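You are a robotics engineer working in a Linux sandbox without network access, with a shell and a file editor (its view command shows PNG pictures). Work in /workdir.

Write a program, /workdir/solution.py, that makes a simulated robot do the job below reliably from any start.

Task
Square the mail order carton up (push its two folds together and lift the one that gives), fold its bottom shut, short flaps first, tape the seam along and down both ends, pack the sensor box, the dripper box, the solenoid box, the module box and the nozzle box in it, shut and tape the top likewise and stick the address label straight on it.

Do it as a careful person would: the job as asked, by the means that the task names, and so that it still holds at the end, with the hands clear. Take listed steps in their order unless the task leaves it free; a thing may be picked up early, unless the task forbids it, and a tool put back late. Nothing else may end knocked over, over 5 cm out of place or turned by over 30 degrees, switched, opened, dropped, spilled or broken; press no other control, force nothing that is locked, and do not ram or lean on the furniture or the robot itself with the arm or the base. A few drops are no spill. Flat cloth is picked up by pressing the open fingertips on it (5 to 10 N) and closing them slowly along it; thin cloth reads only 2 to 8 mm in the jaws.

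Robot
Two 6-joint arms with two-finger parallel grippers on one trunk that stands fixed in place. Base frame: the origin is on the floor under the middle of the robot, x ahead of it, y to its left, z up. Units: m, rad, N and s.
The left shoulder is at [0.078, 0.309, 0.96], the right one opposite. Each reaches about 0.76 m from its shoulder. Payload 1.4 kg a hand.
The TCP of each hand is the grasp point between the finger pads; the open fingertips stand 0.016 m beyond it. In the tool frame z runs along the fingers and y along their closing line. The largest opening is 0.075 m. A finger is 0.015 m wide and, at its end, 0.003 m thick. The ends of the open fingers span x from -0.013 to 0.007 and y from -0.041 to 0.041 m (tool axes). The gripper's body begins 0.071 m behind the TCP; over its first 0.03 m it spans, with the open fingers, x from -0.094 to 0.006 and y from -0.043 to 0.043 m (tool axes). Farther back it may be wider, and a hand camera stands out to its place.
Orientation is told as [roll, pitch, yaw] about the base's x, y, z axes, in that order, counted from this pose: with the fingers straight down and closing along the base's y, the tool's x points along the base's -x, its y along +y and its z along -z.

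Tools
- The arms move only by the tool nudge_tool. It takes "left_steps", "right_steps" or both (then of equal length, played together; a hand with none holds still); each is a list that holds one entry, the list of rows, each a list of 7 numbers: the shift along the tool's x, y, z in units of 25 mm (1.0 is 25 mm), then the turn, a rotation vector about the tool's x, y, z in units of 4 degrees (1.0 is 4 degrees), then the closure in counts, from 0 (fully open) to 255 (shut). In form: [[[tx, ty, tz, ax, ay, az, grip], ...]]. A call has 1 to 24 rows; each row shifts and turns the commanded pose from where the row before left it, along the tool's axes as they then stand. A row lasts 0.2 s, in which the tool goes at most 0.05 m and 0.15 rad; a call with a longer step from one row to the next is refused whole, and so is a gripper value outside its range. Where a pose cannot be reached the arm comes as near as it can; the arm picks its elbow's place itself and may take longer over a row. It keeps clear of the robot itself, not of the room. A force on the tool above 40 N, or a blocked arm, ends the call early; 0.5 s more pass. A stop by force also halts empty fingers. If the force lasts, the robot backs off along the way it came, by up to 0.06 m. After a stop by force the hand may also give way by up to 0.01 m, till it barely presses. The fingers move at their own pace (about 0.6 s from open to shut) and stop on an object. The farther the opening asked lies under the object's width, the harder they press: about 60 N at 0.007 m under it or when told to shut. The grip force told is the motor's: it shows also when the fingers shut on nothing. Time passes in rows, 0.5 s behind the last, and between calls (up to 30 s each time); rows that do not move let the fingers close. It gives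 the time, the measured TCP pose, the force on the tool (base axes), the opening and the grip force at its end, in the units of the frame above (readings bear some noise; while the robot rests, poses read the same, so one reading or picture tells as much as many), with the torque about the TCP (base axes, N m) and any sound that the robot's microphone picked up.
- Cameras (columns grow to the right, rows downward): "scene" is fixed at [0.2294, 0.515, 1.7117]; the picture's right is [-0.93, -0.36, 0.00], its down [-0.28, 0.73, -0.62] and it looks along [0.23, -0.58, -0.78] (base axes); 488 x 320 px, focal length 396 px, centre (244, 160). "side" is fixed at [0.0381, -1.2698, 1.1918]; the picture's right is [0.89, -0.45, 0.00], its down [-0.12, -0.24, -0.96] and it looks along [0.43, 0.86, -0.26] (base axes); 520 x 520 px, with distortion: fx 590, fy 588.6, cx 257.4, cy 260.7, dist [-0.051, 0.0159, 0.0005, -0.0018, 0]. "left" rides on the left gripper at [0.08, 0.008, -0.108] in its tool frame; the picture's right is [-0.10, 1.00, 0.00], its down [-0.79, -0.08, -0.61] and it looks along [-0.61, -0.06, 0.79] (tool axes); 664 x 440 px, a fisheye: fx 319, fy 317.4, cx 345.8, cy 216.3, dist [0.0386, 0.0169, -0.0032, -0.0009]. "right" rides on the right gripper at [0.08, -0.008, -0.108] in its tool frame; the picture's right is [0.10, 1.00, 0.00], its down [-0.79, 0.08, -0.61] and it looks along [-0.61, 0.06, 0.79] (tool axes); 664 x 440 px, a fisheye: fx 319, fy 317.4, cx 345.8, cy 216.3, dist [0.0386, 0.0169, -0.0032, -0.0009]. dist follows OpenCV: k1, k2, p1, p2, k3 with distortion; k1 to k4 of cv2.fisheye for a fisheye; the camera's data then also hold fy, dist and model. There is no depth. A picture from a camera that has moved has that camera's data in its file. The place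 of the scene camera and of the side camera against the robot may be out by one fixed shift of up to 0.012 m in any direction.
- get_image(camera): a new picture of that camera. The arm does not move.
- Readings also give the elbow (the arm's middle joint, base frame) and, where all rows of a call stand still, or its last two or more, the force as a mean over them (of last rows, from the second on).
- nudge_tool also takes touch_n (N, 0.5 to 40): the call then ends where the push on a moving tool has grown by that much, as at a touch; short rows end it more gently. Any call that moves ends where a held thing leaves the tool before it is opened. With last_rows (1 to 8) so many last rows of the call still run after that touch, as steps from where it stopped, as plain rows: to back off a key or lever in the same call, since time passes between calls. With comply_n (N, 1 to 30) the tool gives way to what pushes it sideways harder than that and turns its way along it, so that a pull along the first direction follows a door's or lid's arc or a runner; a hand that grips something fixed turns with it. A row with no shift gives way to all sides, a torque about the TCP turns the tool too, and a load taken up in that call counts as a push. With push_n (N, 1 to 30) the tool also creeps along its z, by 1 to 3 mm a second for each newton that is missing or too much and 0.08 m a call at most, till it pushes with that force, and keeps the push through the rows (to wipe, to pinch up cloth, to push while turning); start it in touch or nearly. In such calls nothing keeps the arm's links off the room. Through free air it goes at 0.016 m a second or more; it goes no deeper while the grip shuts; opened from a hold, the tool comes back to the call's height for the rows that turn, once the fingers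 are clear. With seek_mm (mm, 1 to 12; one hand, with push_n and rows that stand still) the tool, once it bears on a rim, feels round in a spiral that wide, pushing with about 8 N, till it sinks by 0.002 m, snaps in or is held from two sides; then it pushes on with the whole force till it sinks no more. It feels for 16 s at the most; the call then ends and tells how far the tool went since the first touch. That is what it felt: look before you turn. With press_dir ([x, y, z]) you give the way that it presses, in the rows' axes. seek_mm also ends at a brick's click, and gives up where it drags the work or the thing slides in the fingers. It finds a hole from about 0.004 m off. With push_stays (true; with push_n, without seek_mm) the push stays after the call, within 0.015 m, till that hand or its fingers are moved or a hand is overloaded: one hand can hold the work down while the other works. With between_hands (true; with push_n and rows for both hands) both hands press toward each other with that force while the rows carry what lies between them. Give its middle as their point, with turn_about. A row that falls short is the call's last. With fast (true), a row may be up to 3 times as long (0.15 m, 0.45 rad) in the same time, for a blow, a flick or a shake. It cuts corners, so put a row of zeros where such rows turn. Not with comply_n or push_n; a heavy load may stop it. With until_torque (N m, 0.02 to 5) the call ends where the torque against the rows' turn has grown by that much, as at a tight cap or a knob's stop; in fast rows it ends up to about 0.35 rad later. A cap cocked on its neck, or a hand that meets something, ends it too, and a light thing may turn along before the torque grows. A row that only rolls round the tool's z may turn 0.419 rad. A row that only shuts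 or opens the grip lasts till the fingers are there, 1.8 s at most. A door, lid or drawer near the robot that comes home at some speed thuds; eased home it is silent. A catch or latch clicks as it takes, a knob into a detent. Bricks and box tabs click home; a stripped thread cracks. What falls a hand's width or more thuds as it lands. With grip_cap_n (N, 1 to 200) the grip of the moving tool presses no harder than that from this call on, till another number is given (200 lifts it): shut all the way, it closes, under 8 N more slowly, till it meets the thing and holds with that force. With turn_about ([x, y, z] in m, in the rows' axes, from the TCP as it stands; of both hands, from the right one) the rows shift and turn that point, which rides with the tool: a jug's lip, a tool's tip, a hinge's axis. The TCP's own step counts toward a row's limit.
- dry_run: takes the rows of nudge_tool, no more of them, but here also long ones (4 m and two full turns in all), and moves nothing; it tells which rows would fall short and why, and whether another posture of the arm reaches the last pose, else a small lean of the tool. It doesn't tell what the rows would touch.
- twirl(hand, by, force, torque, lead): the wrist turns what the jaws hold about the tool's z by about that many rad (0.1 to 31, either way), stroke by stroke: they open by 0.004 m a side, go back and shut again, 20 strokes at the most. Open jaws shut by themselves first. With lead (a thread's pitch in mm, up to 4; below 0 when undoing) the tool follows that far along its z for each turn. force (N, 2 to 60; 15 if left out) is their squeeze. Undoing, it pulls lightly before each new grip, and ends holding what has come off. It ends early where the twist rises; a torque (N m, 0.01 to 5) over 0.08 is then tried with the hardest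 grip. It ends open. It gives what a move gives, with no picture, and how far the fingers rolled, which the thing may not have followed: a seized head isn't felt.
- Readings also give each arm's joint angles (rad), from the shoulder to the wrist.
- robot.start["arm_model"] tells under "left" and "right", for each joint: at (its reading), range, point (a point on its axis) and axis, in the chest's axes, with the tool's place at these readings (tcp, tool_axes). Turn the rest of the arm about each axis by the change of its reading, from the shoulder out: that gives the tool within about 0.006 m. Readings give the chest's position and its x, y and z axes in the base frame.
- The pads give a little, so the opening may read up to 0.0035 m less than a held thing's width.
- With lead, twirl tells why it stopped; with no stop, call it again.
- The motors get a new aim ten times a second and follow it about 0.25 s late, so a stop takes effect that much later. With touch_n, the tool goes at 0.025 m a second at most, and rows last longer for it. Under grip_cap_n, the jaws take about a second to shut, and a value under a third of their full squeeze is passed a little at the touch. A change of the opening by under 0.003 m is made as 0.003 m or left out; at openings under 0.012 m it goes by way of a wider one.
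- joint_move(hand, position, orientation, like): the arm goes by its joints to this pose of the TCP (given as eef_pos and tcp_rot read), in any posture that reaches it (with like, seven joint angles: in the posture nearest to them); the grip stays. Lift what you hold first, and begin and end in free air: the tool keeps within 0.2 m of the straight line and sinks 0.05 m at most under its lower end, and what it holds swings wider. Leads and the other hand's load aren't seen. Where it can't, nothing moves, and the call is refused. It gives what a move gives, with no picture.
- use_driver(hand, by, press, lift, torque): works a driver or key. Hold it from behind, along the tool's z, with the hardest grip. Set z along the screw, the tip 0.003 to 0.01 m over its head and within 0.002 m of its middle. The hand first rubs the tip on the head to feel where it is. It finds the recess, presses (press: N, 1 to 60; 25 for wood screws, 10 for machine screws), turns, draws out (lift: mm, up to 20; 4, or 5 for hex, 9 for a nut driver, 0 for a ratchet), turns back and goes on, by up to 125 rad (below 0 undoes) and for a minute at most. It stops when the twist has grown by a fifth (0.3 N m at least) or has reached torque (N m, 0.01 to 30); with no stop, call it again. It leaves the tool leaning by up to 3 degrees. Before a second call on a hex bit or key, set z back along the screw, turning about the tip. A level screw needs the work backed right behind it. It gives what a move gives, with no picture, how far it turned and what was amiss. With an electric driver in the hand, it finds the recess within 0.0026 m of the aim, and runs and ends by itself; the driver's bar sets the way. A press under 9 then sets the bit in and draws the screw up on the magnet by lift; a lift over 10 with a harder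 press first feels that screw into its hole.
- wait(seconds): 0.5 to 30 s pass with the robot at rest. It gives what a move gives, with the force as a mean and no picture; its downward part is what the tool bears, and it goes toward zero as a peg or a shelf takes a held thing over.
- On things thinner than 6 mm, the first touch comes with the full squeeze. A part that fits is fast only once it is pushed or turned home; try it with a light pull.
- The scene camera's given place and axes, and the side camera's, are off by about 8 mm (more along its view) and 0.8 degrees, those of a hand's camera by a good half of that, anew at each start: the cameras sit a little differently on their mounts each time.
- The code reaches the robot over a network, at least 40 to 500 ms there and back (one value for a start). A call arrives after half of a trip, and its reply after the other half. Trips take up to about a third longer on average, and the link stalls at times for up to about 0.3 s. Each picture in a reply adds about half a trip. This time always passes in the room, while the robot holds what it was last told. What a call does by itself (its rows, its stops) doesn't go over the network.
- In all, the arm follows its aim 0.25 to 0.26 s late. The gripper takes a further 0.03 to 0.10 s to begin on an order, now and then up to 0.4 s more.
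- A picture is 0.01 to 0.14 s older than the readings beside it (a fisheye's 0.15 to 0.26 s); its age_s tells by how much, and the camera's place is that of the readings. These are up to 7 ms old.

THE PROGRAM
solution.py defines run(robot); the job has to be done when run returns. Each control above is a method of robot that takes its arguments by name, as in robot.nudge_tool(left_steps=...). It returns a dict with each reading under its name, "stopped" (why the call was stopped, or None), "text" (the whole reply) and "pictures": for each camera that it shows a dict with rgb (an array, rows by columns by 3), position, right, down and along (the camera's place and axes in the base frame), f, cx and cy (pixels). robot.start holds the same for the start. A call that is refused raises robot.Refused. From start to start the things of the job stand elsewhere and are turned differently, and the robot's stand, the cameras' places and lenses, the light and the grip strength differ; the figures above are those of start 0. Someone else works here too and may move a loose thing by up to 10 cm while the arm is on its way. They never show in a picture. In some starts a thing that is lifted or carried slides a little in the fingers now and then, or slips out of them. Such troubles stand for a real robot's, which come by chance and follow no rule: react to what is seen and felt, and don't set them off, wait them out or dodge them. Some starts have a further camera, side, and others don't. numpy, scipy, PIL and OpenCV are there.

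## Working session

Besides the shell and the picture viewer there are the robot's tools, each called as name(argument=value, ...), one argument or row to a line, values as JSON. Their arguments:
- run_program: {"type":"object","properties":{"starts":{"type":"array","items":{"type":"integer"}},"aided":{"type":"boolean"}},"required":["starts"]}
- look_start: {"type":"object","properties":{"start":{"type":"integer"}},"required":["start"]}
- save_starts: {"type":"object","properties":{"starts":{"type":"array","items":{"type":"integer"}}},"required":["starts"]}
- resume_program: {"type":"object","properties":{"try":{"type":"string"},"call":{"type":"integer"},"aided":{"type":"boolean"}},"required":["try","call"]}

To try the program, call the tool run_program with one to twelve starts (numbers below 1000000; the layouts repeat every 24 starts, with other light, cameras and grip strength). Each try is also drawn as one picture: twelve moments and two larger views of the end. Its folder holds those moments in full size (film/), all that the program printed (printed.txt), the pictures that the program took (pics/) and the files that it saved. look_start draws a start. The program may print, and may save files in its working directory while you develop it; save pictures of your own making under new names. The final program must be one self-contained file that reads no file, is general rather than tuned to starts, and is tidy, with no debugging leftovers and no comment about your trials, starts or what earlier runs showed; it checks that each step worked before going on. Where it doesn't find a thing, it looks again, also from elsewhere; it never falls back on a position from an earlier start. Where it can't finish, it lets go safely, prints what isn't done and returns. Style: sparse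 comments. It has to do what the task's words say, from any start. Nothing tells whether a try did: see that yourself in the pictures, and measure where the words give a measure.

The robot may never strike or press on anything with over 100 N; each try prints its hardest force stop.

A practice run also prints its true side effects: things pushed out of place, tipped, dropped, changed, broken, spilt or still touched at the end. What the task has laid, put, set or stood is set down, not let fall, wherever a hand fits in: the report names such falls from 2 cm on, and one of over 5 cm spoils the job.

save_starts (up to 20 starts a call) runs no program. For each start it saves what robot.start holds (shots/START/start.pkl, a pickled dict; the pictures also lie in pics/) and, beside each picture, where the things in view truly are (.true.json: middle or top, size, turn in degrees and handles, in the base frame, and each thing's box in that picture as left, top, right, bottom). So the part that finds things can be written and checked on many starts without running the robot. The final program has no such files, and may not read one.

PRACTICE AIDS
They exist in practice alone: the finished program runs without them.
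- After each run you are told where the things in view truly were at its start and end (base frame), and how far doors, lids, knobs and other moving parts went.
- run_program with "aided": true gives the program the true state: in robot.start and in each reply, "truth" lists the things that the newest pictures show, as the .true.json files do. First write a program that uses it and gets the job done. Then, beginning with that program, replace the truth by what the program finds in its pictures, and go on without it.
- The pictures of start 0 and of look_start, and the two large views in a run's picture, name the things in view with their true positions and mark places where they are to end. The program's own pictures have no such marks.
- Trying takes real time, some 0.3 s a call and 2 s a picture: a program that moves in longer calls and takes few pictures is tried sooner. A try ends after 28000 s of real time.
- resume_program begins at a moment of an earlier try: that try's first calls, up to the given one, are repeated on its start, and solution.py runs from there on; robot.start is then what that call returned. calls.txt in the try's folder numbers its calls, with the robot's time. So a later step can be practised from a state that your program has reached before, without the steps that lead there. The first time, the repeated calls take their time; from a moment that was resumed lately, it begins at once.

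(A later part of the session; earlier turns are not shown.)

```bash
cd /workdir && sed -n 1,66p src/job.py && echo ...... && sed -n 200,280p src/job.py && echo ...... && sed -n 735,1133p src/job.py
```

```text
# ---------------------------------------------------------------- the job
GUN_BALLS = np.array([[0.04 + 0.03 * math.cos(a), 0.007 + 0.03 * math.sin(a), 0, 0.03] for a in np.arange(6) * math.pi / 3]
                     + [[0.138, -0.044, z, 0.018] for z in (-0.012, 0.012)] + [[0.105, -0.03, 0, 0.026]]
                     + [[x, -0.017, 0, 0.017] for x in (-0.14, -0.11, -0.08, -0.05, -0.02)])
ROLLER, ROLLER_R = np.array([0.143, -0.051, 0]), 0.011
FLOOR = TABLE + 2 * CARD
CORNER = np.array([0.007, 0.003, TIP])
# where the boxes go: from the carton's middle away from the left arm and to the left, and on which other box
SLOTS = {"module": (0.088, 0.033, None), "nozzle": (0.003, 0.033, None), "sensor": (0.071, -0.033, None),
         "dripper": (0.073, -0.033, "sensor"), "solenoid": (0.081, 0.033, "module")}
# where the carton stands for each part of the job: x, y and the heading of its seam
SHORT_FLAPS, TAPING, TIPPING, PACKING = (0.46, -0.14, -60 * D2R), (0.46, -0.14, -35 * D2R), (0.48, -0.1, 0), (0.425, -0.03, -42 * D2R)
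LYING = (0.56, -0.205, -12 * D2R)


def on_table(place):
    return pose([*place[:2], TABLE], rz(place[2]))


def standing(place):
    """An open carton that stands upright at a place."""
    M = pose([*place[:2], TABLE + CARD / 2 + HIGH_LONG], rz(place[2] - math.pi / 2) @ ry(-math.pi / 2))
    return Carton(M @ pose([0, 0, -WIDE / 2 - CARD / 2]), math.pi / 2, [[math.pi / 2] * 4, [0] * 4])


def floor_frame(carton):
    """Frame on the floor of the open carton, x along it and away from the left arm."""
    M = carton.middle
    return pose([*M[:2, 3], FLOOR], rz(wrap(math.atan2(M[1, 1], M[0, 1]) + 0.7, math.pi) - 0.7))


def end_walls(F):
    return [(F @ pose([end * (LONG / 2 + 0.1), 0, 0]), np.array([0.1, 0.1, up])) for end, up in ((-1, 0.215), (1, 0.183))]


def over_slot(F, T):
    """Where the tool last stops on its way down to these poses in the carton."""
    along, _, high = np.moveaxis((inv(F) @ T)[..., :3, 3], -1, 0)
    return pose(np.multiply.outer(0.25 * np.minimum(0.055 - along, 0), F[:3, 0]) + np.multiply.outer(np.maximum(0.025, 0.063 - high), EZ)) @ T


def arc(length, turn):
    return pose((length * np.sinc(turn / 2 / math.pi))[:, None] * rz(turn / 2)[..., 0], rz(turn))


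def gun_grasp(tilt, flip):
    return pose(GUN_GRIP, frame(ry(-np.asarray(tilt, float)) @ -EZ, y=flip * EY))


GUN_GRIP, GUN_TILTS = np.array([-0.07, -0.017, 0]), np.arange(0, 61, 10) * D2R
GUN_GRASPS, TAPING_GRASP = gun_grasp(GUN_TILTS, 1), gun_grasp(0.1, -1)


class Job(Eyes, Aided):
    def __init__(self, link):
        super().__init__(link)
        self.home = self.gun_spot = self.grasp = None
        self.cleared, self.gun_home, self.labelled = False, False, False
        self.long_flaps_shut, self.given_up = False, False
        self.flat_tries, self.strips, self.drift = 0, 0, 0.0

    @property
    def taped(self):
        return self.carton.taped if self.carton else 0
......
        self.see_carton()

    def pinch(self, arm, force):
        arm.holds = "carton"
        self.jaws({arm: 0}, grip_cap_n=force)

    def carry_way(self, flaps, choices):
        """Goes through lists of moves of the carton till a hand can do one by pinching one of these flaps: a score, the hand and its poses."""
        c, best = self.carton, (-np.inf, None, None)
        k, along, lean, flip = grid(flaps, (-0.025, 0, 0.025), np.arange(-65, 66, 5) * D2R, (1, -1))
        out = np.sign(k - 7.5)[:, None]
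        grasps = pose((FLAP / 2 - 0.02) * out * EX + np.outer(along, EY), frame(-out * rz(lean)[..., 0], y=flip[:, None] * EZ))
        grasps = c.plates()[0][k.astype(int), None] @ np.stack([pose(0.05 * out * EX) @ grasps, grasps], 1)
        costs = {arm: 8 * np.abs(along) + 0.1 * np.abs(lean) + 20.0 * (self.rate(arm, grasps, c.boxes(), gap=0.04, partner=False) < 0.3) for arm in self.arms}
        for moves in choices:
            for arm, cost in costs.items():
                ways = np.concatenate([grasps, moves @ grasps[:, 1:], moves[-1] @ grasps[:, :1]], 1)
                score = self.rate(arm, ways, self.fixed(), gap=0.04, partner=False, keep=150, cost=cost) - cost
                if score.max() > best[0] + 0.1:
                    best = score.max(), arm, ways[score.argmax()]
                    self.pick = [m is moves for m in choices].index(True)  #dev
            if best[0] > 0.25:
                break
        print('   carry', best[1].hand, round(best[0], 2), self.pick)  #dev
        return best

    def carry(self, arm, way, load=None):
        """Pinches a flap and takes the carton along."""
        self.park(self.other(arm))
        self.approach(arm, way, 0.06, 0.004)
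        self.confirm(arm)
        self.follow({arm: way[1]}, 0.06)
        self.pinch(arm, 30 if load else 60)
        arm.load = load and (load, apply(inv(way[1]), self.carton.middle[:3, 3]))
        self.carton.moved(way[-2] @ inv(way[1]))
        self.follow({arm: way[2:-2]}, 0.09)
        arm.load = None
        self.follow({arm: way[-2]}, 0.03 if load else 0.08)
        if not load:
            self.refine(arm, within=0.004)
        self.jaws({arm: 0.05}, grip_cap_n=200)
        arm.release()
        self.follow({arm: way[-1]}, 0.06)
        self.see_carton()

    def slide(self, start, target, flaps):
        """Slides the carton by a flap so that a frame on it comes to a place, or part of the way; tells whether a hand could."""
        choices = [np.array([between(start, on_table(target), t) for t in np.linspace(0, part, 5)[1:]]) @ inv(start) for part in (1, 0.6, 0.35, 0.2)]
        score, arm, way = self.carry_way(flaps, choices)
        if score > -0.2:
            self.carry(arm, way)
        return score > -0.2

    def slide_carton(self, target):
        c = self.carton
        if not self.slide(self.foot_frame(), target, 4 + 4 * c.upper + np.flatnonzero(np.abs(c.flaps[c.upper]) < 20 * D2R)):
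            self.herd(self.foot_frame(), target)

    def tumble(self, start, turn, target):
        """Moves of the lying carton as it is raised about the far end of a frame at its middle, and comes to stand at a new place."""
        corners = np.vstack([apply(inv(start) @ P, h * grid(*[(-1, 1)] * 3).T) for P, h in self.carton.boxes()])
        frames = []
        for t, angle, lift in zip((0.1, 0.4, 0.7, 0.9, 1, 1, 1, 1), (3, 15, 30, 45, 62, 78, 90, 90), (0.025, 0.028, 0.03, 0.03, 0.03, 0.028, 0.022, 0)):
            A = start[:3, :3] @ rz(turn * min(t, angle / 70)) @ ry(angle * D2R)
            frames.append(pose([*(start[:2, 3] * (1 - t) + np.array(target) * t), TABLE + lift - (corners @ A[2]).min()], A))
        return np.array(frames) @ inv(start)

    def stand_up(self, end, place):
        """Raises this end of the lying carton by its uppermost flap; if no hand can, slides the carton round first."""
        M, wall = self.carton.middle, np.argmax(self.carton.plates()[0][:4, 2, 3])
        heading = math.atan2(*((1 - 2 * end) * M[1::-1, 0]))
        start, turn = pose(M[:3, 3], rz(heading)), wrap(place[2] + math.pi / 2 * (1 - wall % 2) - heading, math.pi)
        score, arm, way = self.carry_way([4 + 4 * end + wall], [self.tumble(start, turn + more * D2R, place[:2]) for more in (0, -25, 25, -50, 50, -90, 90)])
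        if score > 0:
            return self.carry(arm, way, 0.1)
        off, flaps = wrap(heading - LYING[2] - 0.5) + 0.5, range(4 + 4 * self.taped + wall, 12, 4)
        if abs(off) < 0.9 or not self.slide(on_table((*M[:2, 3], heading)), (*LYING[:2], heading - np.clip(off, -1.5, 1.5)), flaps):
            self.herd(on_table((*M[:2, 3], LYING[2] + wrap(off, math.pi))), LYING)

    def tip_way(self, arm, tips, normals, states, touched, partner, what):
        """Poses of the shut fingertips that push along the normals at these points, as the carton goes through states."""
......
            self.carton = self.carton.but(taped=self.taped - 1)
            raise
        self.strips, self.long_flaps_shut = 0, False

    def box_grasps(self, name):
        """Tool poses in a box's frame that take it from above, and what each costs."""
        half = self.things[name][1]
        turns = np.arange(4) if half[0] < 0.033 else np.array([0, 2])
        tilt, turn, along = grid(np.arange(-55, 56, 5) * D2R, turns, (-0.022, -0.011, 0, 0.011, 0.022))
        spot = np.c_[along, 0 * along, 0 * along + max(0.023 - half[2], half[2] - 0.014)]
        G = pose(np.zeros(3), rz(turn * math.pi / 2)) @ pose(spot, aimed(0, tilt))
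        keep = np.abs(along) < half[turn.astype(int) % 2] - 0.007
        return G[keep], (0.2 * np.abs(tilt) + 15 * np.abs(along) + 0.5 * (turn % 2))[keep]

    def box_balls(self, name, grasp):
        half = self.things[name][1]
        size = 0.7 * half[2]
        centres = grid((-1, 0, 1), (-1, 1), (-1, 1)).T * (half - 0.8 * size)
        return np.c_[apply(inv(grasp), centres), np.full(len(centres), size)]

    def rate_grasps(self, arm, name, T, carton=None):
        """Scores tool poses at which the open hand comes down on a box."""
        table, *rest = self.fixed((name,))
        ways = pose([[0, 0, 0], [0, 0, 0.04]]) @ T.reshape(-1, 1, 4, 4)
        score = self.rate(arm, ways, rest + (carton or self.carton).boxes(), [table], 0.075, False, keep=2500)
        return score.reshape(T.shape[:-2])

    def take_box(self, arm, name, P, grasp):
        T = P @ grasp
        self.approach(arm, [pose(0.045 * EZ) @ T, T], 0.075)
        T = self.glance(arm, name) @ T
        self.follow({arm: [pose(0.04 * EZ) @ T, T]}, 0.06)
        self.jaws({arm: 0}, grip_cap_n=14)
        print('took', name, arm.gap, arm.force)  #dev
        if arm.gap < 0.02:
            self.doubtful.add(name)
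            raise Failed("the fingers have missed the %s box" % name)
        if arm.gap > 2 * self.things[name][1][int(abs(grasp[1, 1]) > 0.5)] + 0.002:
            grasp = inv(self.things[name][0]) @ T
        arm.holds, arm.held, self.grasp = name, self.box_balls(name, grasp), grasp
        self.follow({arm: pose(0.045 * EZ) @ T}, 0.08)

    def slot_grasps(self, name, carton):
        """The grasps with which the left hand can set a box into its slot, and what each costs."""
        G, cost = self.box_grasps(name)
        F, T = floor_frame(carton), self.slot(name, carton) @ G
        gap = 2 * self.things[name][1][1] + 0.006
        score = self.rate(self.left, np.stack([over_slot(F, T), T], 1), end_walls(F), (), gap, False) - 9 * (np.abs(G[:, 1, 1]) < 0.5)
        keep = score > min(0.5, score.max() - 0.15)
        return G[keep], cost[keep] - score[keep]

    def slot(self, name, carton):
        along, row, under = SLOTS[name]
        return floor_frame(carton) @ pose([along, row, self.things[name][1][2] + (2 * self.things[under][1][2] if under else 0)])

    def free_spots(self, name):
        """Places on the table for a box, and what each is worth: most where it is out of the way and ready to be packed."""
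        L, half = self.left, self.things[name][1]
        x, y, twist = grid(np.arange(self.edge + 0.045, 0.68, 0.025), np.arange(-0.1, self.rims[1] - 0.04, 0.025), (-0.5, 0, 0.5))
        spots = pose(np.c_[x, y, 0 * x + TABLE + half[2]], rz(np.arctan2(y - L.base[1], x - L.base[0]) + twist))
        rim = grid((-1, 0, 1), (-1, 0, 1), (0,)).T * half @ np.swapaxes(spots[:, :3, :3], 1, 2) + spots[:, None, :3, 3]
        room = box_distance(rim, self.everything((name, "table"))).min(-1)
        aside = box_distance(rim, self.work_zone()).min(-1) > 0.02
        keep = (room > 0.022) & (norm(spots[:, :3, 3] - self.things[name][0][:3, 3]) > 0.02)
        if not keep.any():
            raise Failed("there is no free spot for the %s box" % name)
        spots, packing = spots[keep], standing(PACKING)
        G, cost = self.slot_grasps(name, packing)
        ready = self.rate_grasps(L, name, spots[:, None] @ G[np.argsort(cost)[:4]], packing).max(1)
        worth = np.maximum(ready, -1) + (2 * aside + 8 * np.minimum(room, 0.045) + 0.5 * y)[keep]
        worth -= 8 * np.maximum(norm(spots[:, :2, 3] - L.base[:2]) - 0.55, 0)
        return np.vstack([spots, spots @ pose(np.zeros(3), rz(math.pi))]), np.tile(worth, 2)

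    def restage(self, name):
        """Moves a box to a better spot; a hand that can't stand square to it takes it askew."""
        P, half = self.things[name]
        spots, worth = self.free_spots(name)
        G, cost = self.box_grasps(name)
        twist, side = grid((0, -0.35, 0.35), (0, -0.2, 0.2, -0.38, 0.38))
        askew = P @ pose(np.outer(0.02 * np.abs(side), EZ), rz(twist) @ rx(side))
        cost = cost + np.outer(2.5 * np.abs(twist) + 4 * np.abs(side), 1 + 9 * (np.abs(G[:, 1, 1]) < 0.5))
        plans = []
        for arm in self.arms:
            picks = self.rate_grasps(arm, name, askew[:, None] @ G)
            totals = 2 * picks - cost
            some = np.argsort(-totals.max(0))[:20]
            skew = totals.argmax(0)[some]
            best = np.argsort(30 * np.maximum(norm(spots[:, :2, 3] - arm.base[:2]) - 0.62, 0) - worth)[:120]
            score = np.minimum(self.rate_grasps(arm, name, spots[best, None] @ G[some]), picks[skew, some])
            total = score + totals[skew, some] + worth[best, None] - 9 * (score < 0)
            i, j = np.unravel_index(total.argmax(), total.shape)
            plans.append((total[i, j], score[i, j], arm, askew[skew[j]], G[some[j]]))
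        _, score, arm, taken, grasp = max(plans, key=lambda plan: plan[0])
        print('restage', name, arm.hand, score.round(2), (logr((inv(P) @ taken)[:3, :3]) / D2R).round()[::2])  #dev
        if score > -0.3:
            self.take_box(arm, name, taken, grasp)
            self.set_down(arm)

    def set_down(self, arm):
        name, grasp = arm.holds, self.grasp
        spots, worth = self.free_spots(name)
        score = self.rate_grasps(arm, name, spots @ grasp)
        spot = spots[np.argmax(score + worth - 9 * (score < 0) + 9 * np.minimum(score, 0))]
        print('   to', spot[:2, 3])  #dev
        self.approach(arm, [pose(0.04 * EZ) @ spot @ grasp, spot @ grasp], within=0.004)
        self.aid_note('carry', arm)  #dev
        self.follow({arm: pose(-0.002 * EZ) @ spot @ grasp}, 0.05)
        self.jaws({arm: 0.075})
        arm.release()
        self.things[name] = spot, self.things[name][1]
        self.follow({arm: pose(0.05 * EZ) @ arm.goal}, 0.1)
        self.seek(name, self.shoot(arm, "scene"))

    def packing_grasp(self, name, carton):
        """The best grasp that takes a box from where it lies to its slot, and its score."""
        G, cost = self.slot_grasps(name, carton)
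        score = self.rate_grasps(self.left, name, self.things[name][0] @ np.stack([G, pose(np.zeros(3), rz(math.pi)) @ G]), carton)
        turned, k = np.unravel_index(np.argmax(2 * score - cost), score.shape)
        return self.things[name][0] @ pose(np.zeros(3), rz(turned * math.pi)), G[k], score[turned, k]

    def in_the_way(self, name):
        P, half = self.things[name]
        near = box_distance(apply(P, grid((-1, 0, 1), (-1, 0, 1), (0,)).T * half), self.work_zone()).min() < 0.005
        return near or self.packing_grasp(name, standing(PACKING))[2] < 0.1

    def work_zone(self):
        half = np.array([LONG / 2 + 0.015, WIDE / 2 + 0.015, 0.1])
        zone = [(on_table(place), half) for place in (SHORT_FLAPS, TAPING, TIPPING, PACKING)]
        return zone + [(self.carton.T, np.array([HIGH_LONG + FLAP, LONG / 2 + 0.025, 0.1]))] * bool(self.carton.shear < 0.5)

    def clear_work_zone(self):
        """Moves the boxes that are in the way, or that couldn't be taken later, to spots beside the work."""
        for _ in range(3):
            for name in sorted(SLOTS, key=lambda name: -self.things[name][0][1, 3]):
                if self.in_the_way(name):
                    self.restage(name)
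        self.cleared = True

    def slot_way(self, name, grasp):
        """Tool poses from above the open carton down to a box's slot, with the hand's camera inside the near flap."""
        L, F, T = self.left, floor_frame(self.carton), self.slot(name, self.carton) @ grasp
        last = over_slot(F, T)
        heights = np.linspace(0.238, last[2, 3] - FLOOR, 9)
        rows = SLOTS[name][1] * np.clip((0.203 - heights) / 0.09, 0, 1)
        s, lean = grid(np.arange(-0.03, 0.081, 0.005), np.arange(15, 61, 5) * D2R)
        options = F @ np.array([pose(np.c_[s, 0 * s + y, 0 * s + z], aimed(0, lean)) for y, z in zip(rows, heights)])
        options[-1] = last
        held, L.held = L.held, self.box_balls(name, grasp)
        try:
            way = self.thread(L, options, [end_walls(F)] * 9, [()] * 9, 2 * self.things[name][1][1], what="reaching into the carton")
        finally:
            L.held = held
        return np.concatenate([way, [T]])

    def pack_box(self, name):
        L = self.left
        P, grasp, score = self.packing_grasp(name, self.carton)
        print('pack', name, score.round(2), 'tilt', (math.acos(-grasp[2, 2]) / D2R) // 1, grasp[:3, 3])  #dev
        if score < -0.1:
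            return self.restage(name)
        way = self.slot_way(name, grasp)
        self.take_box(L, name, P, grasp)
        self.clear_of(L, way)
        self.reach(L, way[0])
        self.confirm(L)
        self.follow({L: way[1:-1]}, 0.08)
        self.refine(L, within=0.002)
        self.aid_note('carry', L)  #dev
        self.follow({L: pose(-0.002 * EZ) @ way[-1]}, 0.04)
        errs(self)  #dev
        if (L.T - way[-1])[2, 3] > 0.016:
            self.follow({L: way[-2::-1]}, 0.1)
            raise Failed("the %s box doesn't go down into its place" % name)
        self.jaws({L: L.gap + 0.009})
        L.release()
        self.packed.add(name)
        self.follow({L: way[-2::-1]}, 0.1)
        self.aid_note('packed', L)  #dev

    def label_spot(self):
        """Where the label's middle goes: on the right half of the top, its long side along the seam."""
        return self.foot_frame() @ pose([0, -0.04, 2 * HIGH_LONG + 1.5 * CARD])

    def label_way(self, spot, grasp):
        """Tool poses that touch the label's far edge down, lay it flat from there and draw away."""
        steps = ((0.076, 0.1, 25), (0.076, 0.07, 25), (0.077, 0.056, 25), (0.089, 0.038, 25), (0.096, 0.02, 25), (0.098, 0.009, 27),
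                 (0.098, 0.014, 27), (0.135, 0.022, 27), (0.14, 0.08, 27))
        return np.stack([spot @ tip_pose([LABEL[0] - back, 0, up], ry(pitch * D2R) @ grasp) for back, up, pitch in steps], -3)

    def label_pick(self, place):
        """The worth, poses and grasp of the left hand's best way to the label, if the carton stands at this place."""
        L, P = self.left, self.things["feeder"][0]
        shift = pose([*place[:2], TABLE], rz(place[2])) @ inv(self.foot_frame())
        boxes = self.carton.but(T=shift @ self.carton.T).boxes()
        heading, pitch, flip = grid(np.arange(-30, 31, 10) * D2R, np.arange(5, 31, 5) * D2R, (1, -1))
        grasp = frame(rz(heading)[..., 0], y=flip[:, None] * EZ)
        T = P @ tip_pose([0.016 - LABEL[0], 0, 0], ry(pitch) @ grasp)
        pick = np.stack([T @ pose([0, 0, -0.04]), T, pose(0.04 * EZ) @ T, pose(0.1 * EZ) @ T], 1)
        score = np.minimum(self.rate(L, pick, self.fixed(("feeder",)) + boxes, [(P @ FEEDER[0], FEEDER[1])], 0.03, False),
                           self.rate(L, self.label_way(shift @ self.label_spot(), grasp), self.fixed(), boxes, 0.0, False))
        k = np.argmax(score - np.abs(heading) - pitch)
        print('label', np.round(place, 2), score[k].round(2), heading[k] / D2R, pitch[k] / D2R, flip[k])  #dev
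        return score[k], pick[k], grasp[k]

    def take_label(self):
        L = self.left
        self.seek("feeder")
        worth, pick, grasp = self.label_pick(self.carton_place())
        if worth < 0.2:
            places = grid((0.42, 0.46), (-0.14, -0.18, -0.22), np.array([-35, -15]) * D2R).T
            self.herd(self.foot_frame(), max(places, key=lambda place: min(self.label_pick(place)[0], 0.6) - norm(place - TAPING)))
            worth, pick, grasp = self.label_pick(self.carton_place())
        self.approach(L, pick, 0.03, 0.002)
        self.glance(L, "feeder")
        self.aid_note('label near', L)  #dev
        self.follow({L: pick[1]}, 0.05)
        self.refine(L, within=0.002)
        self.jaws({L: 0}, grip_cap_n=20)
        self.follow({L: pick[2:]}, 0.05)
        self.grasp, L.holds = grasp, "label"
        self.aid_note('label held', L)  #dev
        sheet = np.c_[grid((0.025, 0.055, 0.085), (-0.022, 0.022)).T, np.zeros(6)] @ ry(0.23).T
        L.held = np.c_[sheet @ grasp + TIP * EZ, np.full(6, 0.02)]

    def stick_label(self):
        L, R, spot = self.left, self.right, self.label_spot()
        way = self.label_way(spot, self.grasp)
        press = [(0.03, 0, 0.07), (0.03, 0, 0.015), (0.03, 0, 0), (0, 0, 0)]
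        rub = [(x, y, 0) for y, s in ((0, 1), (0.028, -1), (-0.028, 1)) for x in (-0.058 * s, 0, 0.058 * s)]
        apart_from = [L.solve(way[5])[0]] * len(press) + [False] * len(rub)
        tips = apply(spot, press + rub)
        self.approach(L, way)
        self.confirm(L)
        self.follow({L: way[1]}, 0.06)
        self.refine(L)
        L.held = None
        poses = self.tip_way(R, tips, np.tile(-EZ, (len(tips), 1)), [self.carton] * len(tips), range(12), apart_from, "pressing the label")
        self.follow({L: way[2:6]}, 0.03)
        self.reach(R, poses[0], 0)
        self.follow({R: poses[1]}, 0.06)
        self.refine(R, within=0.003)
        R.push = -5 * EZ
        self.follow({R: poses[2:4]}, 0.04)
        self.follow({L: way[6]}, 0.04, grips={L: 0.014})
        L.release()
        self.labelled = True
        self.follow({L: way[7:]}, 0.04)
        self.brace(R.solve(poses[3:])[0], 12)
        self.follow({R: poses[4:]}, 0.05)
        self.lift_off(R)
        self.lift_off(L)
        self.see_carton()

    def clear_of(self, arm, way):
        """Parks the other hand if it is in this one's way."""
        if self.clearance(arm, arm.solve(np.array(way))[0], ()).min() < 0.05:
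            self.park(self.other(arm))

    def approach(self, arm, way, gap=None, within=0.003):
        self.clear_of(arm, way)
        self.reach(arm, way[0], gap)
        self.refine(arm, within=within)

    def back_off(self, arm):
        """Draws a hand a little away from what it touches."""
        arm.push, arm.point, arm.goal = None, TIP * EZ, arm.T
        if arm.holds == "carton":
            self.jaws({arm: 0.03}, grip_cap_n=200)
            arm.release()
        elif arm.holds in (*BOXES, "gun"):
            self.jaws({arm: 0})
            if arm.gap < 0.008:
                self.doubtful.add(arm.holds)
                arm.release()
        elif not arm.holds and arm.grip > 250 and arm.gap > 0.008:
            self.jaws({arm: 0.075})
        if self.clearance(arm, arm.q, self.everything()) < 0.012:
            ways = unit(grid((-1, 0, 1), (-1, 0, 1), (0.01, 1, 3)).T - 0.5 * arm.T[:3, 2])
            options = pose(ways[:, None] * np.array([0.015, 0.03, 0.05])[:, None]) @ arm.T
            q, margin = arm.solve(options)
            room = np.minimum(self.clearance(arm, q, self.everything()), 0.03)
            self.follow({arm: options[np.argmax(room.sum(1) + 0.3 * np.minimum(margin.min(1), 0))]}, 0.06)
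        if not arm.synced:
            self.sync(arm)

    def recover(self):
        """Takes the hands off the work, and finds the carton and whatever else may have moved anew."""
        for arm in self.arms:
            self.back_off(arm)
        if not self.unknown:
            for arm in self.arms:
                if arm.holds not in (None, "gun"):
                    self.park(arm)
            self.see_carton()
            shots = self.shoot("scene")
            for name in ("gun", "feeder", *BOXES):
                if name in (*self.packed, self.left.holds, self.right.holds) or not (name in self.doubtful or self.is_gone(shots, name)):
                    continue
                if name in BOXES and self.carton.stands and self.carton.upper and self.shows_inside(name):
                    self.packed.add(name)
                elif name != "feeder" or not (self.labelled or self.left.holds):
                    self.seek(name)
        self.unsure = False

    def stands_at(self, place, slack=1):
        return np.all(np.abs(self.carton_place() - place) < np.multiply(slack, [0.013, 0.013, 0.08]))

    def opening_step(self):
        c = self.carton
        if not self.cleared:
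            return "make room", self.clear_work_zone
        if c.shear < 20 * D2R and any(plan := self.flat_plan()):
            return "push the flat carton into reach", self.place_flat, *plan
        if not c.stands and c.shear < 70 * D2R:
            return "square the carton up", self.square
        return "stand the carton up", self.stand_up, 0, (0.455, -0.12, -62 * D2R)

    def closing_step(self, end):
        flaps, name = self.carton.flaps[end] / D2R, ("bottom", "top")[end]
        place = TAPING if end or flaps[1::2].min() > 78 or flaps[::2].max() > 15 else SHORT_FLAPS
        if self.long_flaps_shut and flaps[::2].min() > 38:
            return ("tape the " + name, self.tape) if self.can_tape() else ("slide the carton round", self.herd, self.foot_frame(), TAPING)
        if not self.stands_at(place, 1 + 2 * (flaps.max() > 15 and (end or place is SHORT_FLAPS))) and flaps[::2].max() < 15:
            return "slide the carton to close the " + name, self.slide_carton, place
        if flaps[::2].max() < 15 and flaps[1::2].min() < 78:
            for wall in (1, 3):
                if flaps[wall] < 15:
                    return "bend a short %s flap" % name, self.break_crease, wall
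            return "fold the short %s flaps" % name, (self.shut_short_flaps, self.latch_short_flaps)[end]
        for wall in (0, 2):
            if flaps[wall] < 15:
                return "bend a long %s flap" % name, self.break_crease, wall
        return "fold the long %s flaps" % name, self.shut_long_flaps

    def next_step(self):
        """What is to be done now, going by the state of things: words, a method and its arguments."""
        c = self.carton
        if self.unsure:
            return "look things over", self.recover
        for arm in self.arms:
            if arm.holds == "gun":
                return "lay the tape gun down", self.put_gun, self.gun_spot
            if arm.holds in BOXES:
                return "set the %s box down" % arm.holds, self.set_down, arm
        if self.given_up:
            return None if self.gun_home or self.gun_spot is None else ("put the tape gun back", self.return_gun)
        if not self.calibrated:
            return "find the flat carton", self.calibrate
        if self.unknown:
            return "find the things on the table", self.survey
        if self.taped < 2 and not self.gun_is_ready():
            return "turn the tape gun round", self.stage_gun
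        if self.taped == 0:
            return self.closing_step(0) if c.stands else self.opening_step()
        if self.taped == 1:
            if not c.stands:
                return "stand the carton on its bottom", self.stand_up, 1, PACKING
            if not c.upper:
                return ("tip the carton over", self.lay_down) if self.stands_at(TIPPING, (3.4, 2, 2)) else ("slide the carton round", self.herd, self.foot_frame(), TIPPING)
            for name in SLOTS:
                if name not in self.packed:
                    if not self.stands_at(PACKING, 1 + bool(self.packed)):
                        return "slide the carton to pack it", self.slide_carton, PACKING
                    return "pack the %s box" % name, self.pack_box, name
            return self.closing_step(1)
        if not self.gun_home:
            return "put the tape gun back", self.return_gun
        if not self.labelled:
            return ("stick the label on", self.stick_label) if self.left.holds else ("take the label", self.take_label)
        return None

    def attempt(self, words, method, *arguments):
        self.aid_step(words)  #dev
        try:
            method(*arguments)
        except (Failed, ValueError, self.link.Refused) as error:
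            print("Couldn't %s: %s" % (words, error))
            if not isinstance(error, Failed): import traceback; print(traceback.format_exc())  #dev
            self.unsure = True

    def work(self):
        tries = collections.Counter()
        while step := self.next_step():
            tries[step[0]] += 1
            if tries[step[0]] <= (4 if self.unsure else 10):
                self.attempt(*step)
                tries["look things over"] *= self.unsure
            elif self.given_up:
                break
            else:
                print("Gave up trying to", step[0])
                self.given_up, self.unsure, tries = True, False, collections.Counter()
        for arm in self.arms:
            self.attempt("draw back", self.back_off, arm)
            self.attempt("draw back", self.park, arm)
        left = [*["shutting and taping the bottom"] * (self.taped < 1), *("packing the %s box" % name for name in SLOTS if name not in self.packed),
                *["shutting and taping the top"] * (self.taped < 2), *["the label"] * (not self.labelled),
                *["putting the tape gun back"] * (self.gun_spot is not None and not self.gun_home)]
        print("Not done: " + ", ".join(left) if left else "The carton is packed, taped and labelled.")
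```

```bash
cd /workdir && cat src/eyes.py
```

```text
# ---------------------------------------------------------------- looking
FINGERTIPS = np.array([[0.0055, -0.0398, TIP], [0.0055, 0.0398, TIP]])
ABOVE_FINGERS = rx(-0.27)
CALIBRATION_VIEWS = 13
# the parts of the table that are searched first, as middle and reach
AREAS = {"board": ((0.85, -0.2), (0.2, 0.3)), "feeder": ((0.66, 0.08), (0.2, 0.3)), "gun": ((0.52, -0.6), (0.22, 0.25)),
         **dict.fromkeys(BOXES, ((0.56, 0.05), (0.3, 0.45)))}
# the room that things take up which aren't plain boxes
BULK = {"gun": [(pose([0.04, 0.007, 0]), np.array([0.052, 0.052, 0.029])), (pose([-0.09, -0.017, 0]), np.array([0.064, 0.012, 0.017])),
                (pose([0.125, -0.038, 0]), np.array([0.03, 0.025, 0.027]))],
        "feeder": [(pose([0.015, 0, -0.0375]), np.array([0.072, 0.06, 0.0375]))],
        "board": [(BOARD[0] @ pose([0, 0, -0.025]), BOARD[1] + [0.005, 0.005, 0.028]), (pose([0.17, -0.5, 0]), np.array([0.15, 0.3, 0.11]))]}


def unsmall(T):
    return np.concatenate([T[..., :3, 3], logr(T[..., :3, :3])], -1)


def find_flat(shots):
    """The flat carton, as cameras show it that may be off by centimetres, and the share of its outline found."""
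    carton = Carton(pose((TABLE + CARD / 2) * EZ))
    poses, halves = carton.plates()
    axes = [*area((0.47, -0.15), (0.21, 0.3), 0.03), around(0, 0.8, 0.13)]
    T = planar(scan(shots, face_points(poses, halves, 200), ON_CARD, planar, axes)[0][0])
    x, _, share = fit(shots, lambda x: T @ planar(x) @ pose(x[3] * EZ) @ poses, halves, (0.03, 0.03, 0.1, 0.02), CARD_COLOURS, (0.03, 0.015, 0.008))
    return carton.but(T=T @ planar(x) @ carton.T), share


def camera_error(shot, carton, sigma, search=0.0):
    """The shift and turn of a camera with which it sees the carton as given, their information, and the share of the outline found."""
    poses, halves = carton.plates()
    x, T = np.zeros(6), shot.T
    if search:
        points = face_points(poses, halves, 200)
        x[3:] = scan([shot], points, ON_CARD, lambda X: T @ pose(np.zeros(3), Rot.from_rotvec(-X).as_matrix()) @ inv(T),
                     [around(0, search, 0.05)] * 3)[0][0]
    return fit([shot], lambda x: T @ inv(T @ small(x)) @ poses, halves, sigma, CARD_COLOURS, (0.025, 0.012, 0.006, 0.003), x)


def find_fingertips(shots, view):
    """The pixels of the open fingertips, which stay dark in all of a hand's pictures."""
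    light = np.percentile([shot.tone[..., 2] for shot in shots], 75, axis=0)
    tips = []
    for column, row in view.astype(int):
        window = light[row - 35:row + 35, column - 30:column + 30]
        dark = window < (np.percentile(window, 5) + np.median(window[:10])) / 2
        parts = cv2.connectedComponents(dark.astype(np.uint8))[1]
        rows, columns = np.nonzero(parts == 1 + np.argmax(np.bincount(parts.ravel(), minlength=2)[1:]))
        if not len(rows):
            raise Failed("a hand's camera doesn't show its fingers")
        tips.append([column - 30 + columns[rows <= rows.min() + 2].mean(), row - 35 + rows.min()])
    return np.array(tips)


class Eyes(Robot):
    """Keeps track of what is where on the table."""

    def __init__(self, link):
        super().__init__(link)
        self.tints, self.scene_error = {}, np.eye(4)
        self.scene = View(link.start["pictures"]["scene"]).T[:3, 3]
        self.carton, self.calibrated, self.things, self.packed, self.doubtful = None, False, {}, set(), set()
        self.last_seen, self.unsure, self.edge, self.rims = None, False, 0.25, (-1.0, 0.6)
        self.unknown = [(pose([0.7, -0.1, TABLE]), np.array([0.45, 0.9, 0.11])), (pose([0.9, -0.1, TABLE]), np.array([0.21, 0.9, 0.36]))]

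    def fixed(self, without=()):
        """Boxes that stand for all on the table but the carton."""
        boxes = [(pose([self.edge + 0.5, -0.1, TABLE - 0.03]), np.array([0.5, 1.0, 0.03]))] * ("table" not in without)
        for name, (T, half) in self.things.items():
            if name not in (*without, *self.packed, self.left.holds, self.right.holds):
                boxes += [(T @ P, size) for P, size in BULK.get(name, [(np.eye(4), half)])]
        return boxes + self.unknown

    def everything(self, without=()):
        return self.fixed(without) + (self.carton.boxes() if self.carton else [])

    def reach(self, arm, T, gap=None, hold=1):
        self.go(arm, T, self.everything(), gap, hold)

    def hides(self, arm, q, target, size):
        """How far the arm reaches into the scene camera's view of a thing of this size."""
        centres, radii = arm.body(q)
        far = norm(target - self.scene)
        beside = (norm(np.cross(centres - target, (self.scene - target) / far)) - radii) * far / norm(centres - self.scene)
        return np.maximum(size - beside.min(-1), 0)

    def park(self, arm):
        headings = arm.side * np.arange(35, 96, 10) * D2R
        options = tip_pose(arm.base + 0.27 * rz(headings)[..., 0], aimed(headings, 0.15))
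        hidden = self.hides(arm, arm.solve(options)[0], np.array([0.46, -0.14, TABLE]), 0.28)
        T = options[np.argmin(hidden + 0.03 * np.abs(headings))]
        if apart(T, arm.goal)[0] > 0.01:
            self.reach(arm, T)

    def shoot(self, *cameras):
        spheres = [np.concatenate(column) for column in zip(*(arm.body(arm.q) for arm in self.arms))]
        shots = []
        for camera in cameras:
            reply = self.link.get_image(camera=getattr(camera, "hand", camera))
            (name, pic), = reply["pictures"].items()
            T = camera.T @ camera.mount if name in SIDE else View(pic).T @ self.scene_error
            shots.append(Shot(pic, T, spheres, self.tints.get(name)))
            self.tints.setdefault(name, shots[-1].tint)
            shots[-1].name = name; record(self, shots[-1], pic, spheres, reply)  #dev
        return shots

    def viewpoints(self, arm, target, distances, heights, rolls):
        """Tool poses at which the hand's camera has the target in the clear part of its picture."""
        heading, height, far, roll = grid(np.arange(-120, 121, 15) * D2R, np.array(heights) * D2R, distances, np.array(rolls) * D2R)
        A = aimed(arm.heading(target) + heading, math.pi / 2 - height, roll) @ rz(math.pi / 2)
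        return pose(target - far[:, None] * A[..., 2], A @ ABOVE_FINGERS) @ inv(arm.mount), np.abs(roll)

    def view_from(self, arm, target, distance, other_view=False, steep=False):
        """Takes a hand to where its camera sees the target well and the arm doesn't hide it from the scene camera."""
        options, rolled = self.viewpoints(arm, target, distance * np.array([0.85, 1, 1.2, 1.45]), (35, 45, 55, 65, 75), (-40, -20, 0, 20, 40))
        q, margin = arm.solve(options)
        options, q, rolled = (part[margin > 0.08] for part in (options, q, rolled))
        if not len(options):
            return False
        eye = (options @ arm.mount)[:, :3, 3] - target
        cost = (0.25 * np.abs(q - arm.q).max(-1) + 0.4 * rolled + 2 * np.abs(np.log(norm(eye) / distance)) + (2 + 18 * steep) * np.abs(unit(eye)[:, 2] - 0.8 - 0.2 * steep)
                + 6 * self.hides(arm, q, target, 0.45 * distance) - 0.8 * arm.side * unit(eye)[:, 1])
        if other_view:
            cost += 1.2 * unit(eye) @ self.rng.normal(size=3)
        some = np.argsort(cost)[:250]
        room = self.clearance(arm, q[some], self.everything())
        if room.max() < 0.02:
            return False
        self.reach(arm, options[some[np.argmin(cost[some] + 100 * np.maximum(0.04 - room, 0))]], hold=2)
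        return True

    def view_along(self, arm, target, direction, distances, heights, what):
        """Takes a hand to where its camera looks at the target as nearly in this direction as it can."""
        options = self.viewpoints(arm, target, distances, heights, range(-90, 91, 30))[0]
        cost = 2 * unit((options @ arm.mount)[:, :3, 3] - target) @ direction
        self.reach(arm, options[self.choose(arm, options[:, None], self.everything(), cost=cost, what=what)], hold=2)

    def look(self, target, distance, arms=None, other_view=False, steep=False):
        """Pictures of a place from the free hands and from the scene camera."""
        target = np.array(target, float)
        arms = sorted((arm for arm in arms or self.arms if not arm.holds), key=lambda arm: norm(arm.tip - target))
        return self.shoot(*[arm for arm in arms if self.view_from(arm, target, distance, other_view, steep)], "scene")

    def calibration_poses(self, arm):
        """Postures, as unlike as can be, from which a hand sees the flat carton."""
        options = self.viewpoints(arm, self.carton.middle[:3, 3], (0.3, 0.36, 0.43, 0.52), (40, 50, 60, 70, 82), range(-120, 121, 30))[0]
        q, margin = arm.solve(options)
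        options, q = options[margin > 0.12], q[margin > 0.12]
        free = self.clearance(arm, q, self.everything()) > 0.035
        options, q = options[free], q[free]
        chosen = [norm(q - arm.q).argmin()]
        while len(chosen) < CALIBRATION_VIEWS:
            chosen.append(norm((q[:, None] - q[chosen]) * [2, 1, 1, 1, 1, 0.7]).min(1).argmax())
        for k in range(1, len(chosen)):
            chosen[k:] = sorted(chosen[k:], key=lambda i: np.abs(q[i] - q[chosen[k - 1]]).max())
        return options[chosen]

    def watch_flat(self, arm):
        """What a hand's camera sees of the flat carton and of its own fingers, from many postures."""
        self.park(self.other(arm))
        shots, views = [], []
        for T in self.calibration_poses(arm):
            self.reach(arm, T, 0.075, hold=2)
            shots += self.shoot(arm)
            x, info, share = camera_error(shots[-1], self.carton, [0.03] * 3 + [0.08] * 3, 0.15)
            if share > 0.5:
                noise = np.linalg.inv(info) + np.diag([0.0004] * 3 + [0.0015] * 3) ** 2
                views.append((*arm.state(), shots[-1].T, x, np.linalg.cholesky(np.linalg.inv(noise)).T))
        if len(views) < 8:
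            raise Failed("the %s hand's camera doesn't see the flat carton" % arm.hand)
        tips = find_fingertips(shots, shots[0].project(FINGERTIPS, arm.mount))
        return [np.array(column) for column in zip(*views)], shots[0], tips

    def adjust(self, watched):
        """Fits both arms' errors and the carton's place to what the hands saw."""
        M = self.carton.middle

        def misfits(x):
            back = M @ inv(planar(x[60:])) @ inv(M)
            parts = [x[60:] / [0.03, 0.03, 0.05]]
            for arm, z, ((q, tau, play, T, error, root), shot, tips) in zip(self.arms, x[:60].reshape(2, 30), watched):
                cal = CAL_MEAN + z * CAL_SIGMA
                mount = camera_mount(arm.hand) @ small(cal[6:12])
                off = (root @ (unsmall(inv(T) @ back @ true_pose(arm.hand, cal, q, tau, play) @ mount) - error)[..., None])[..., 0]
                parts += [z, (off / (1 + (off ** 2).mean(1, keepdims=True) / 4) ** 0.25).ravel(), (shot.project(FINGERTIPS, mount) - tips).ravel()]
            return np.concatenate(parts)

        result = least_squares(misfits, np.zeros(63), max_nfev=25)
        self.last_fit = result  #dev
        for arm, z in zip(self.arms, result.x[:60].reshape(2, 30)):
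            arm.cal = CAL_MEAN + z * CAL_SIGMA
            arm.goal = arm.T
        self.carton.moved(M @ planar(result.x[60:]) @ inv(M))
        return np.sqrt(np.mean(result.fun ** 2))

    def calibrate(self):
        """Learns how the arms and the cameras truly stand, with the flat carton as the mark."""
        self.carton, self.tints = None, {}
        for arm in self.arms:
            arm.cal = CAL_MEAN.copy()
            self.sync(arm)
            self.park(arm)
        first, share = find_flat(self.shoot("scene"))
        if share < 0.7:
            first, share = surest([find_flat(self.look((0.48, -0.25, TABLE), 0.45, other_view=True)), (first, share)])
        if share < 0.3:
            raise Failed("the flat carton isn't found")
        self.carton = first.but()
        watched = [self.watch_flat(arm) for arm in self.arms]
        self.park(self.right)
        shot, = self.shoot("scene")
        if apart(find_flat([shot])[0].middle, first.middle)[0] > 0.02 or self.adjust(watched) > 2.5:
            raise Failed("the pictures of the flat carton don't agree")
        self.scene_error = small(camera_error(shot, self.carton, [0.012] * 6, 0.04)[0])
        self.calibrated = True
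        self.aid_frame()  #dev

    def survey(self):
        """Finds the table's edges and all that is on it."""
        shots = []
        for spots in (((0.55, 0.1), (0.5, -0.62)), ((0.45, 0.3), (0.68, -0.22))):
            arms = [arm for arm, spot in zip(self.arms, spots) if self.view_from(arm, np.r_[spot, TABLE], 0.4)]
            shots += self.shoot(*arms, "scene")
        self.edge = find_edge(shots, grid((0,), np.linspace(-0.75, 0.3, 40), (TABLE,)).T, EX, np.arange(0.15, 0.5, 0.01))
        line = grid(np.linspace(0.4, 0.75, 20), (0,), (TABLE,)).T
        self.rims = find_edge(shots, line, EY, np.arange(-1.3, -0.8, 0.01)), -find_edge(shots, line, -EY, np.arange(-0.8, -0.25, 0.01))
        for name in AREAS:
            self.seek(name, shots)
        self.unknown = []

    def seek(self, name, shots=()):
        """Finds a thing; while the find is doubtful, looks again from elsewhere and farther afield."""
        guess = self.things[name][0] if name in self.things else None
        centre, reach = AREAS[name] if guess is None else (guess[:2, 3], 0.13)
        spot = centre
        self.doubtful.add(name)
        for attempt in range(7):
            if attempt or not shots:
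                near = [arm for arm in self.arms if norm(arm.base[:2] - spot) < 0.72]
                shots = self.look([*spot, TABLE + 0.03], 0.3, near, attempt > 1)
            T, half, share = find_thing(shots, name, centre, reach, guess)
            self.aid_thing(name, T, half, share)  #dev
            if share > 0.58 - 0.025 * attempt:
                self.things[name] = T, half
                return self.doubtful.remove(name)
            if attempt:
                centre, reach = AREAS[name]
            spot = T[:2, 3] if share > 0.25 and attempt % 3 < 2 else centre + self.rng.uniform(-0.7, 0.7, 2) * reach
        raise Failed("the %s isn't found" % name)

    def is_gone(self, shots, name):
        """Whether bare table shows where a thing should be."""
        T, half = self.things[name]
        points = np.vstack([apply(T @ P, 0.55 * size * grid(*[(-1, 0, 1)] * 3).T) for P, size in BULK.get(name, [(np.eye(4), half)])[:2]])
        return any(np.mean(shot.kinds(shot.project(points)) == KINDS.index("table")) > 0.2 for shot in shots)

    def glance(self, arm, name):
        """Checks from close by that a thing is still where it was; gives the small move that it is off by."""
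        (old, size), shots = self.things[name], self.shoot(arm, "scene")
        T, half, share = find_thing(shots, name, old[:2, 3], 0.12, old)
        if name in BOXES and T[:3, 0] @ old[:3, 0] < 0:
            T = T @ pose(np.zeros(3), rz(math.pi))
        T, half, share = self.aid_thing(name, T, half, share, old)  #dev
        moved = np.any(np.array(apart(T, old)) > [0.014, 0.2]) or np.any(half != size)
        if share > 0.4 and not moved:
            self.things[name] = T, half
            return T @ inv(old)
        if share > 0.55 or self.is_gone(shots, name):
            self.doubtful.add(name)
            raise Failed("the %s isn't where it was" % name)
        return np.eye(4)

    def shows_inside(self, name):
        """Whether a box's colour shows through the mouth of the open carton."""
        M = self.carton.middle
        mouth = apply(M, grid((HIGH_LONG,), np.linspace(-0.46, 0.46, 40) * LONG, np.linspace(-0.44, 0.44, 30) * WIDE).T)
        shots = self.look(M[:3, 3], 0.36, [self.left], steep=True)
        share = max(np.mean(shot.kinds(shot.project(mouth)) == KINDS.index(BOXES[name][0])) for shot in shots)
        print('   inside', name, share)  #dev
        return share > 0.008

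    def see_carton(self, *arms):
        """Finds the carton where it is expected; failing that, looks from elsewhere and for it in other states."""
        guess, spot = self.carton, self.carton.middle[:3, 3]
        for attempt in range(4):
            shots = self.look(spot + 0.04 * EZ * guess.stands, 0.38 + 0.07 * (self.unsure or attempt > 0), arms, attempt > 0)
            carton, share = find_carton(shots, guess, 0.05, 0.28)
            if share < 0.65:
                states = [guess, self.last_seen or guess, *guess.toppled()] if (attempt or share < 0.4) and guess.shear > FLAT else [guess]
                finds = [(carton, share), *(find_carton(shots, state, 0.17, 1.2 + 0.4 * (guess.shear > FLAT)) for state in states)]
                doubts = [0, *(0.05 * (state is not guess) + np.dot(apart(found.middle, state.middle), [0.3, 0.05]) for state, (found, _) in zip(states, finds[1:]))]
                carton, share = finds[np.argmax([find[1] - doubt for find, doubt in zip(finds, doubts)])]
            carton, share = self.aid_carton(carton, share, 'see')  #dev
            if share > 0.65 - 0.05 * attempt:
                self.carton, self.last_seen = carton, carton.but()
                return
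            spot = (spot + carton.middle[:3, 3]) / 2
        raise Failed("the carton isn't found")

    def confirm(self, *arms):
        """Makes sure that the carton hasn't been moved while the hands were on their way."""
        seen, share = find_carton(self.shoot(*arms, "scene"), self.carton, 0.12, 0.42, bent=False)
        seen, share = self.aid_carton(seen, share, 'confirm')  #dev
        if share > 0.5 and np.any(np.array(apart(seen.middle, self.carton.middle)) > [0.012, 0.08]):
            self.carton = seen
            raise Failed("the carton isn't where it was")
```

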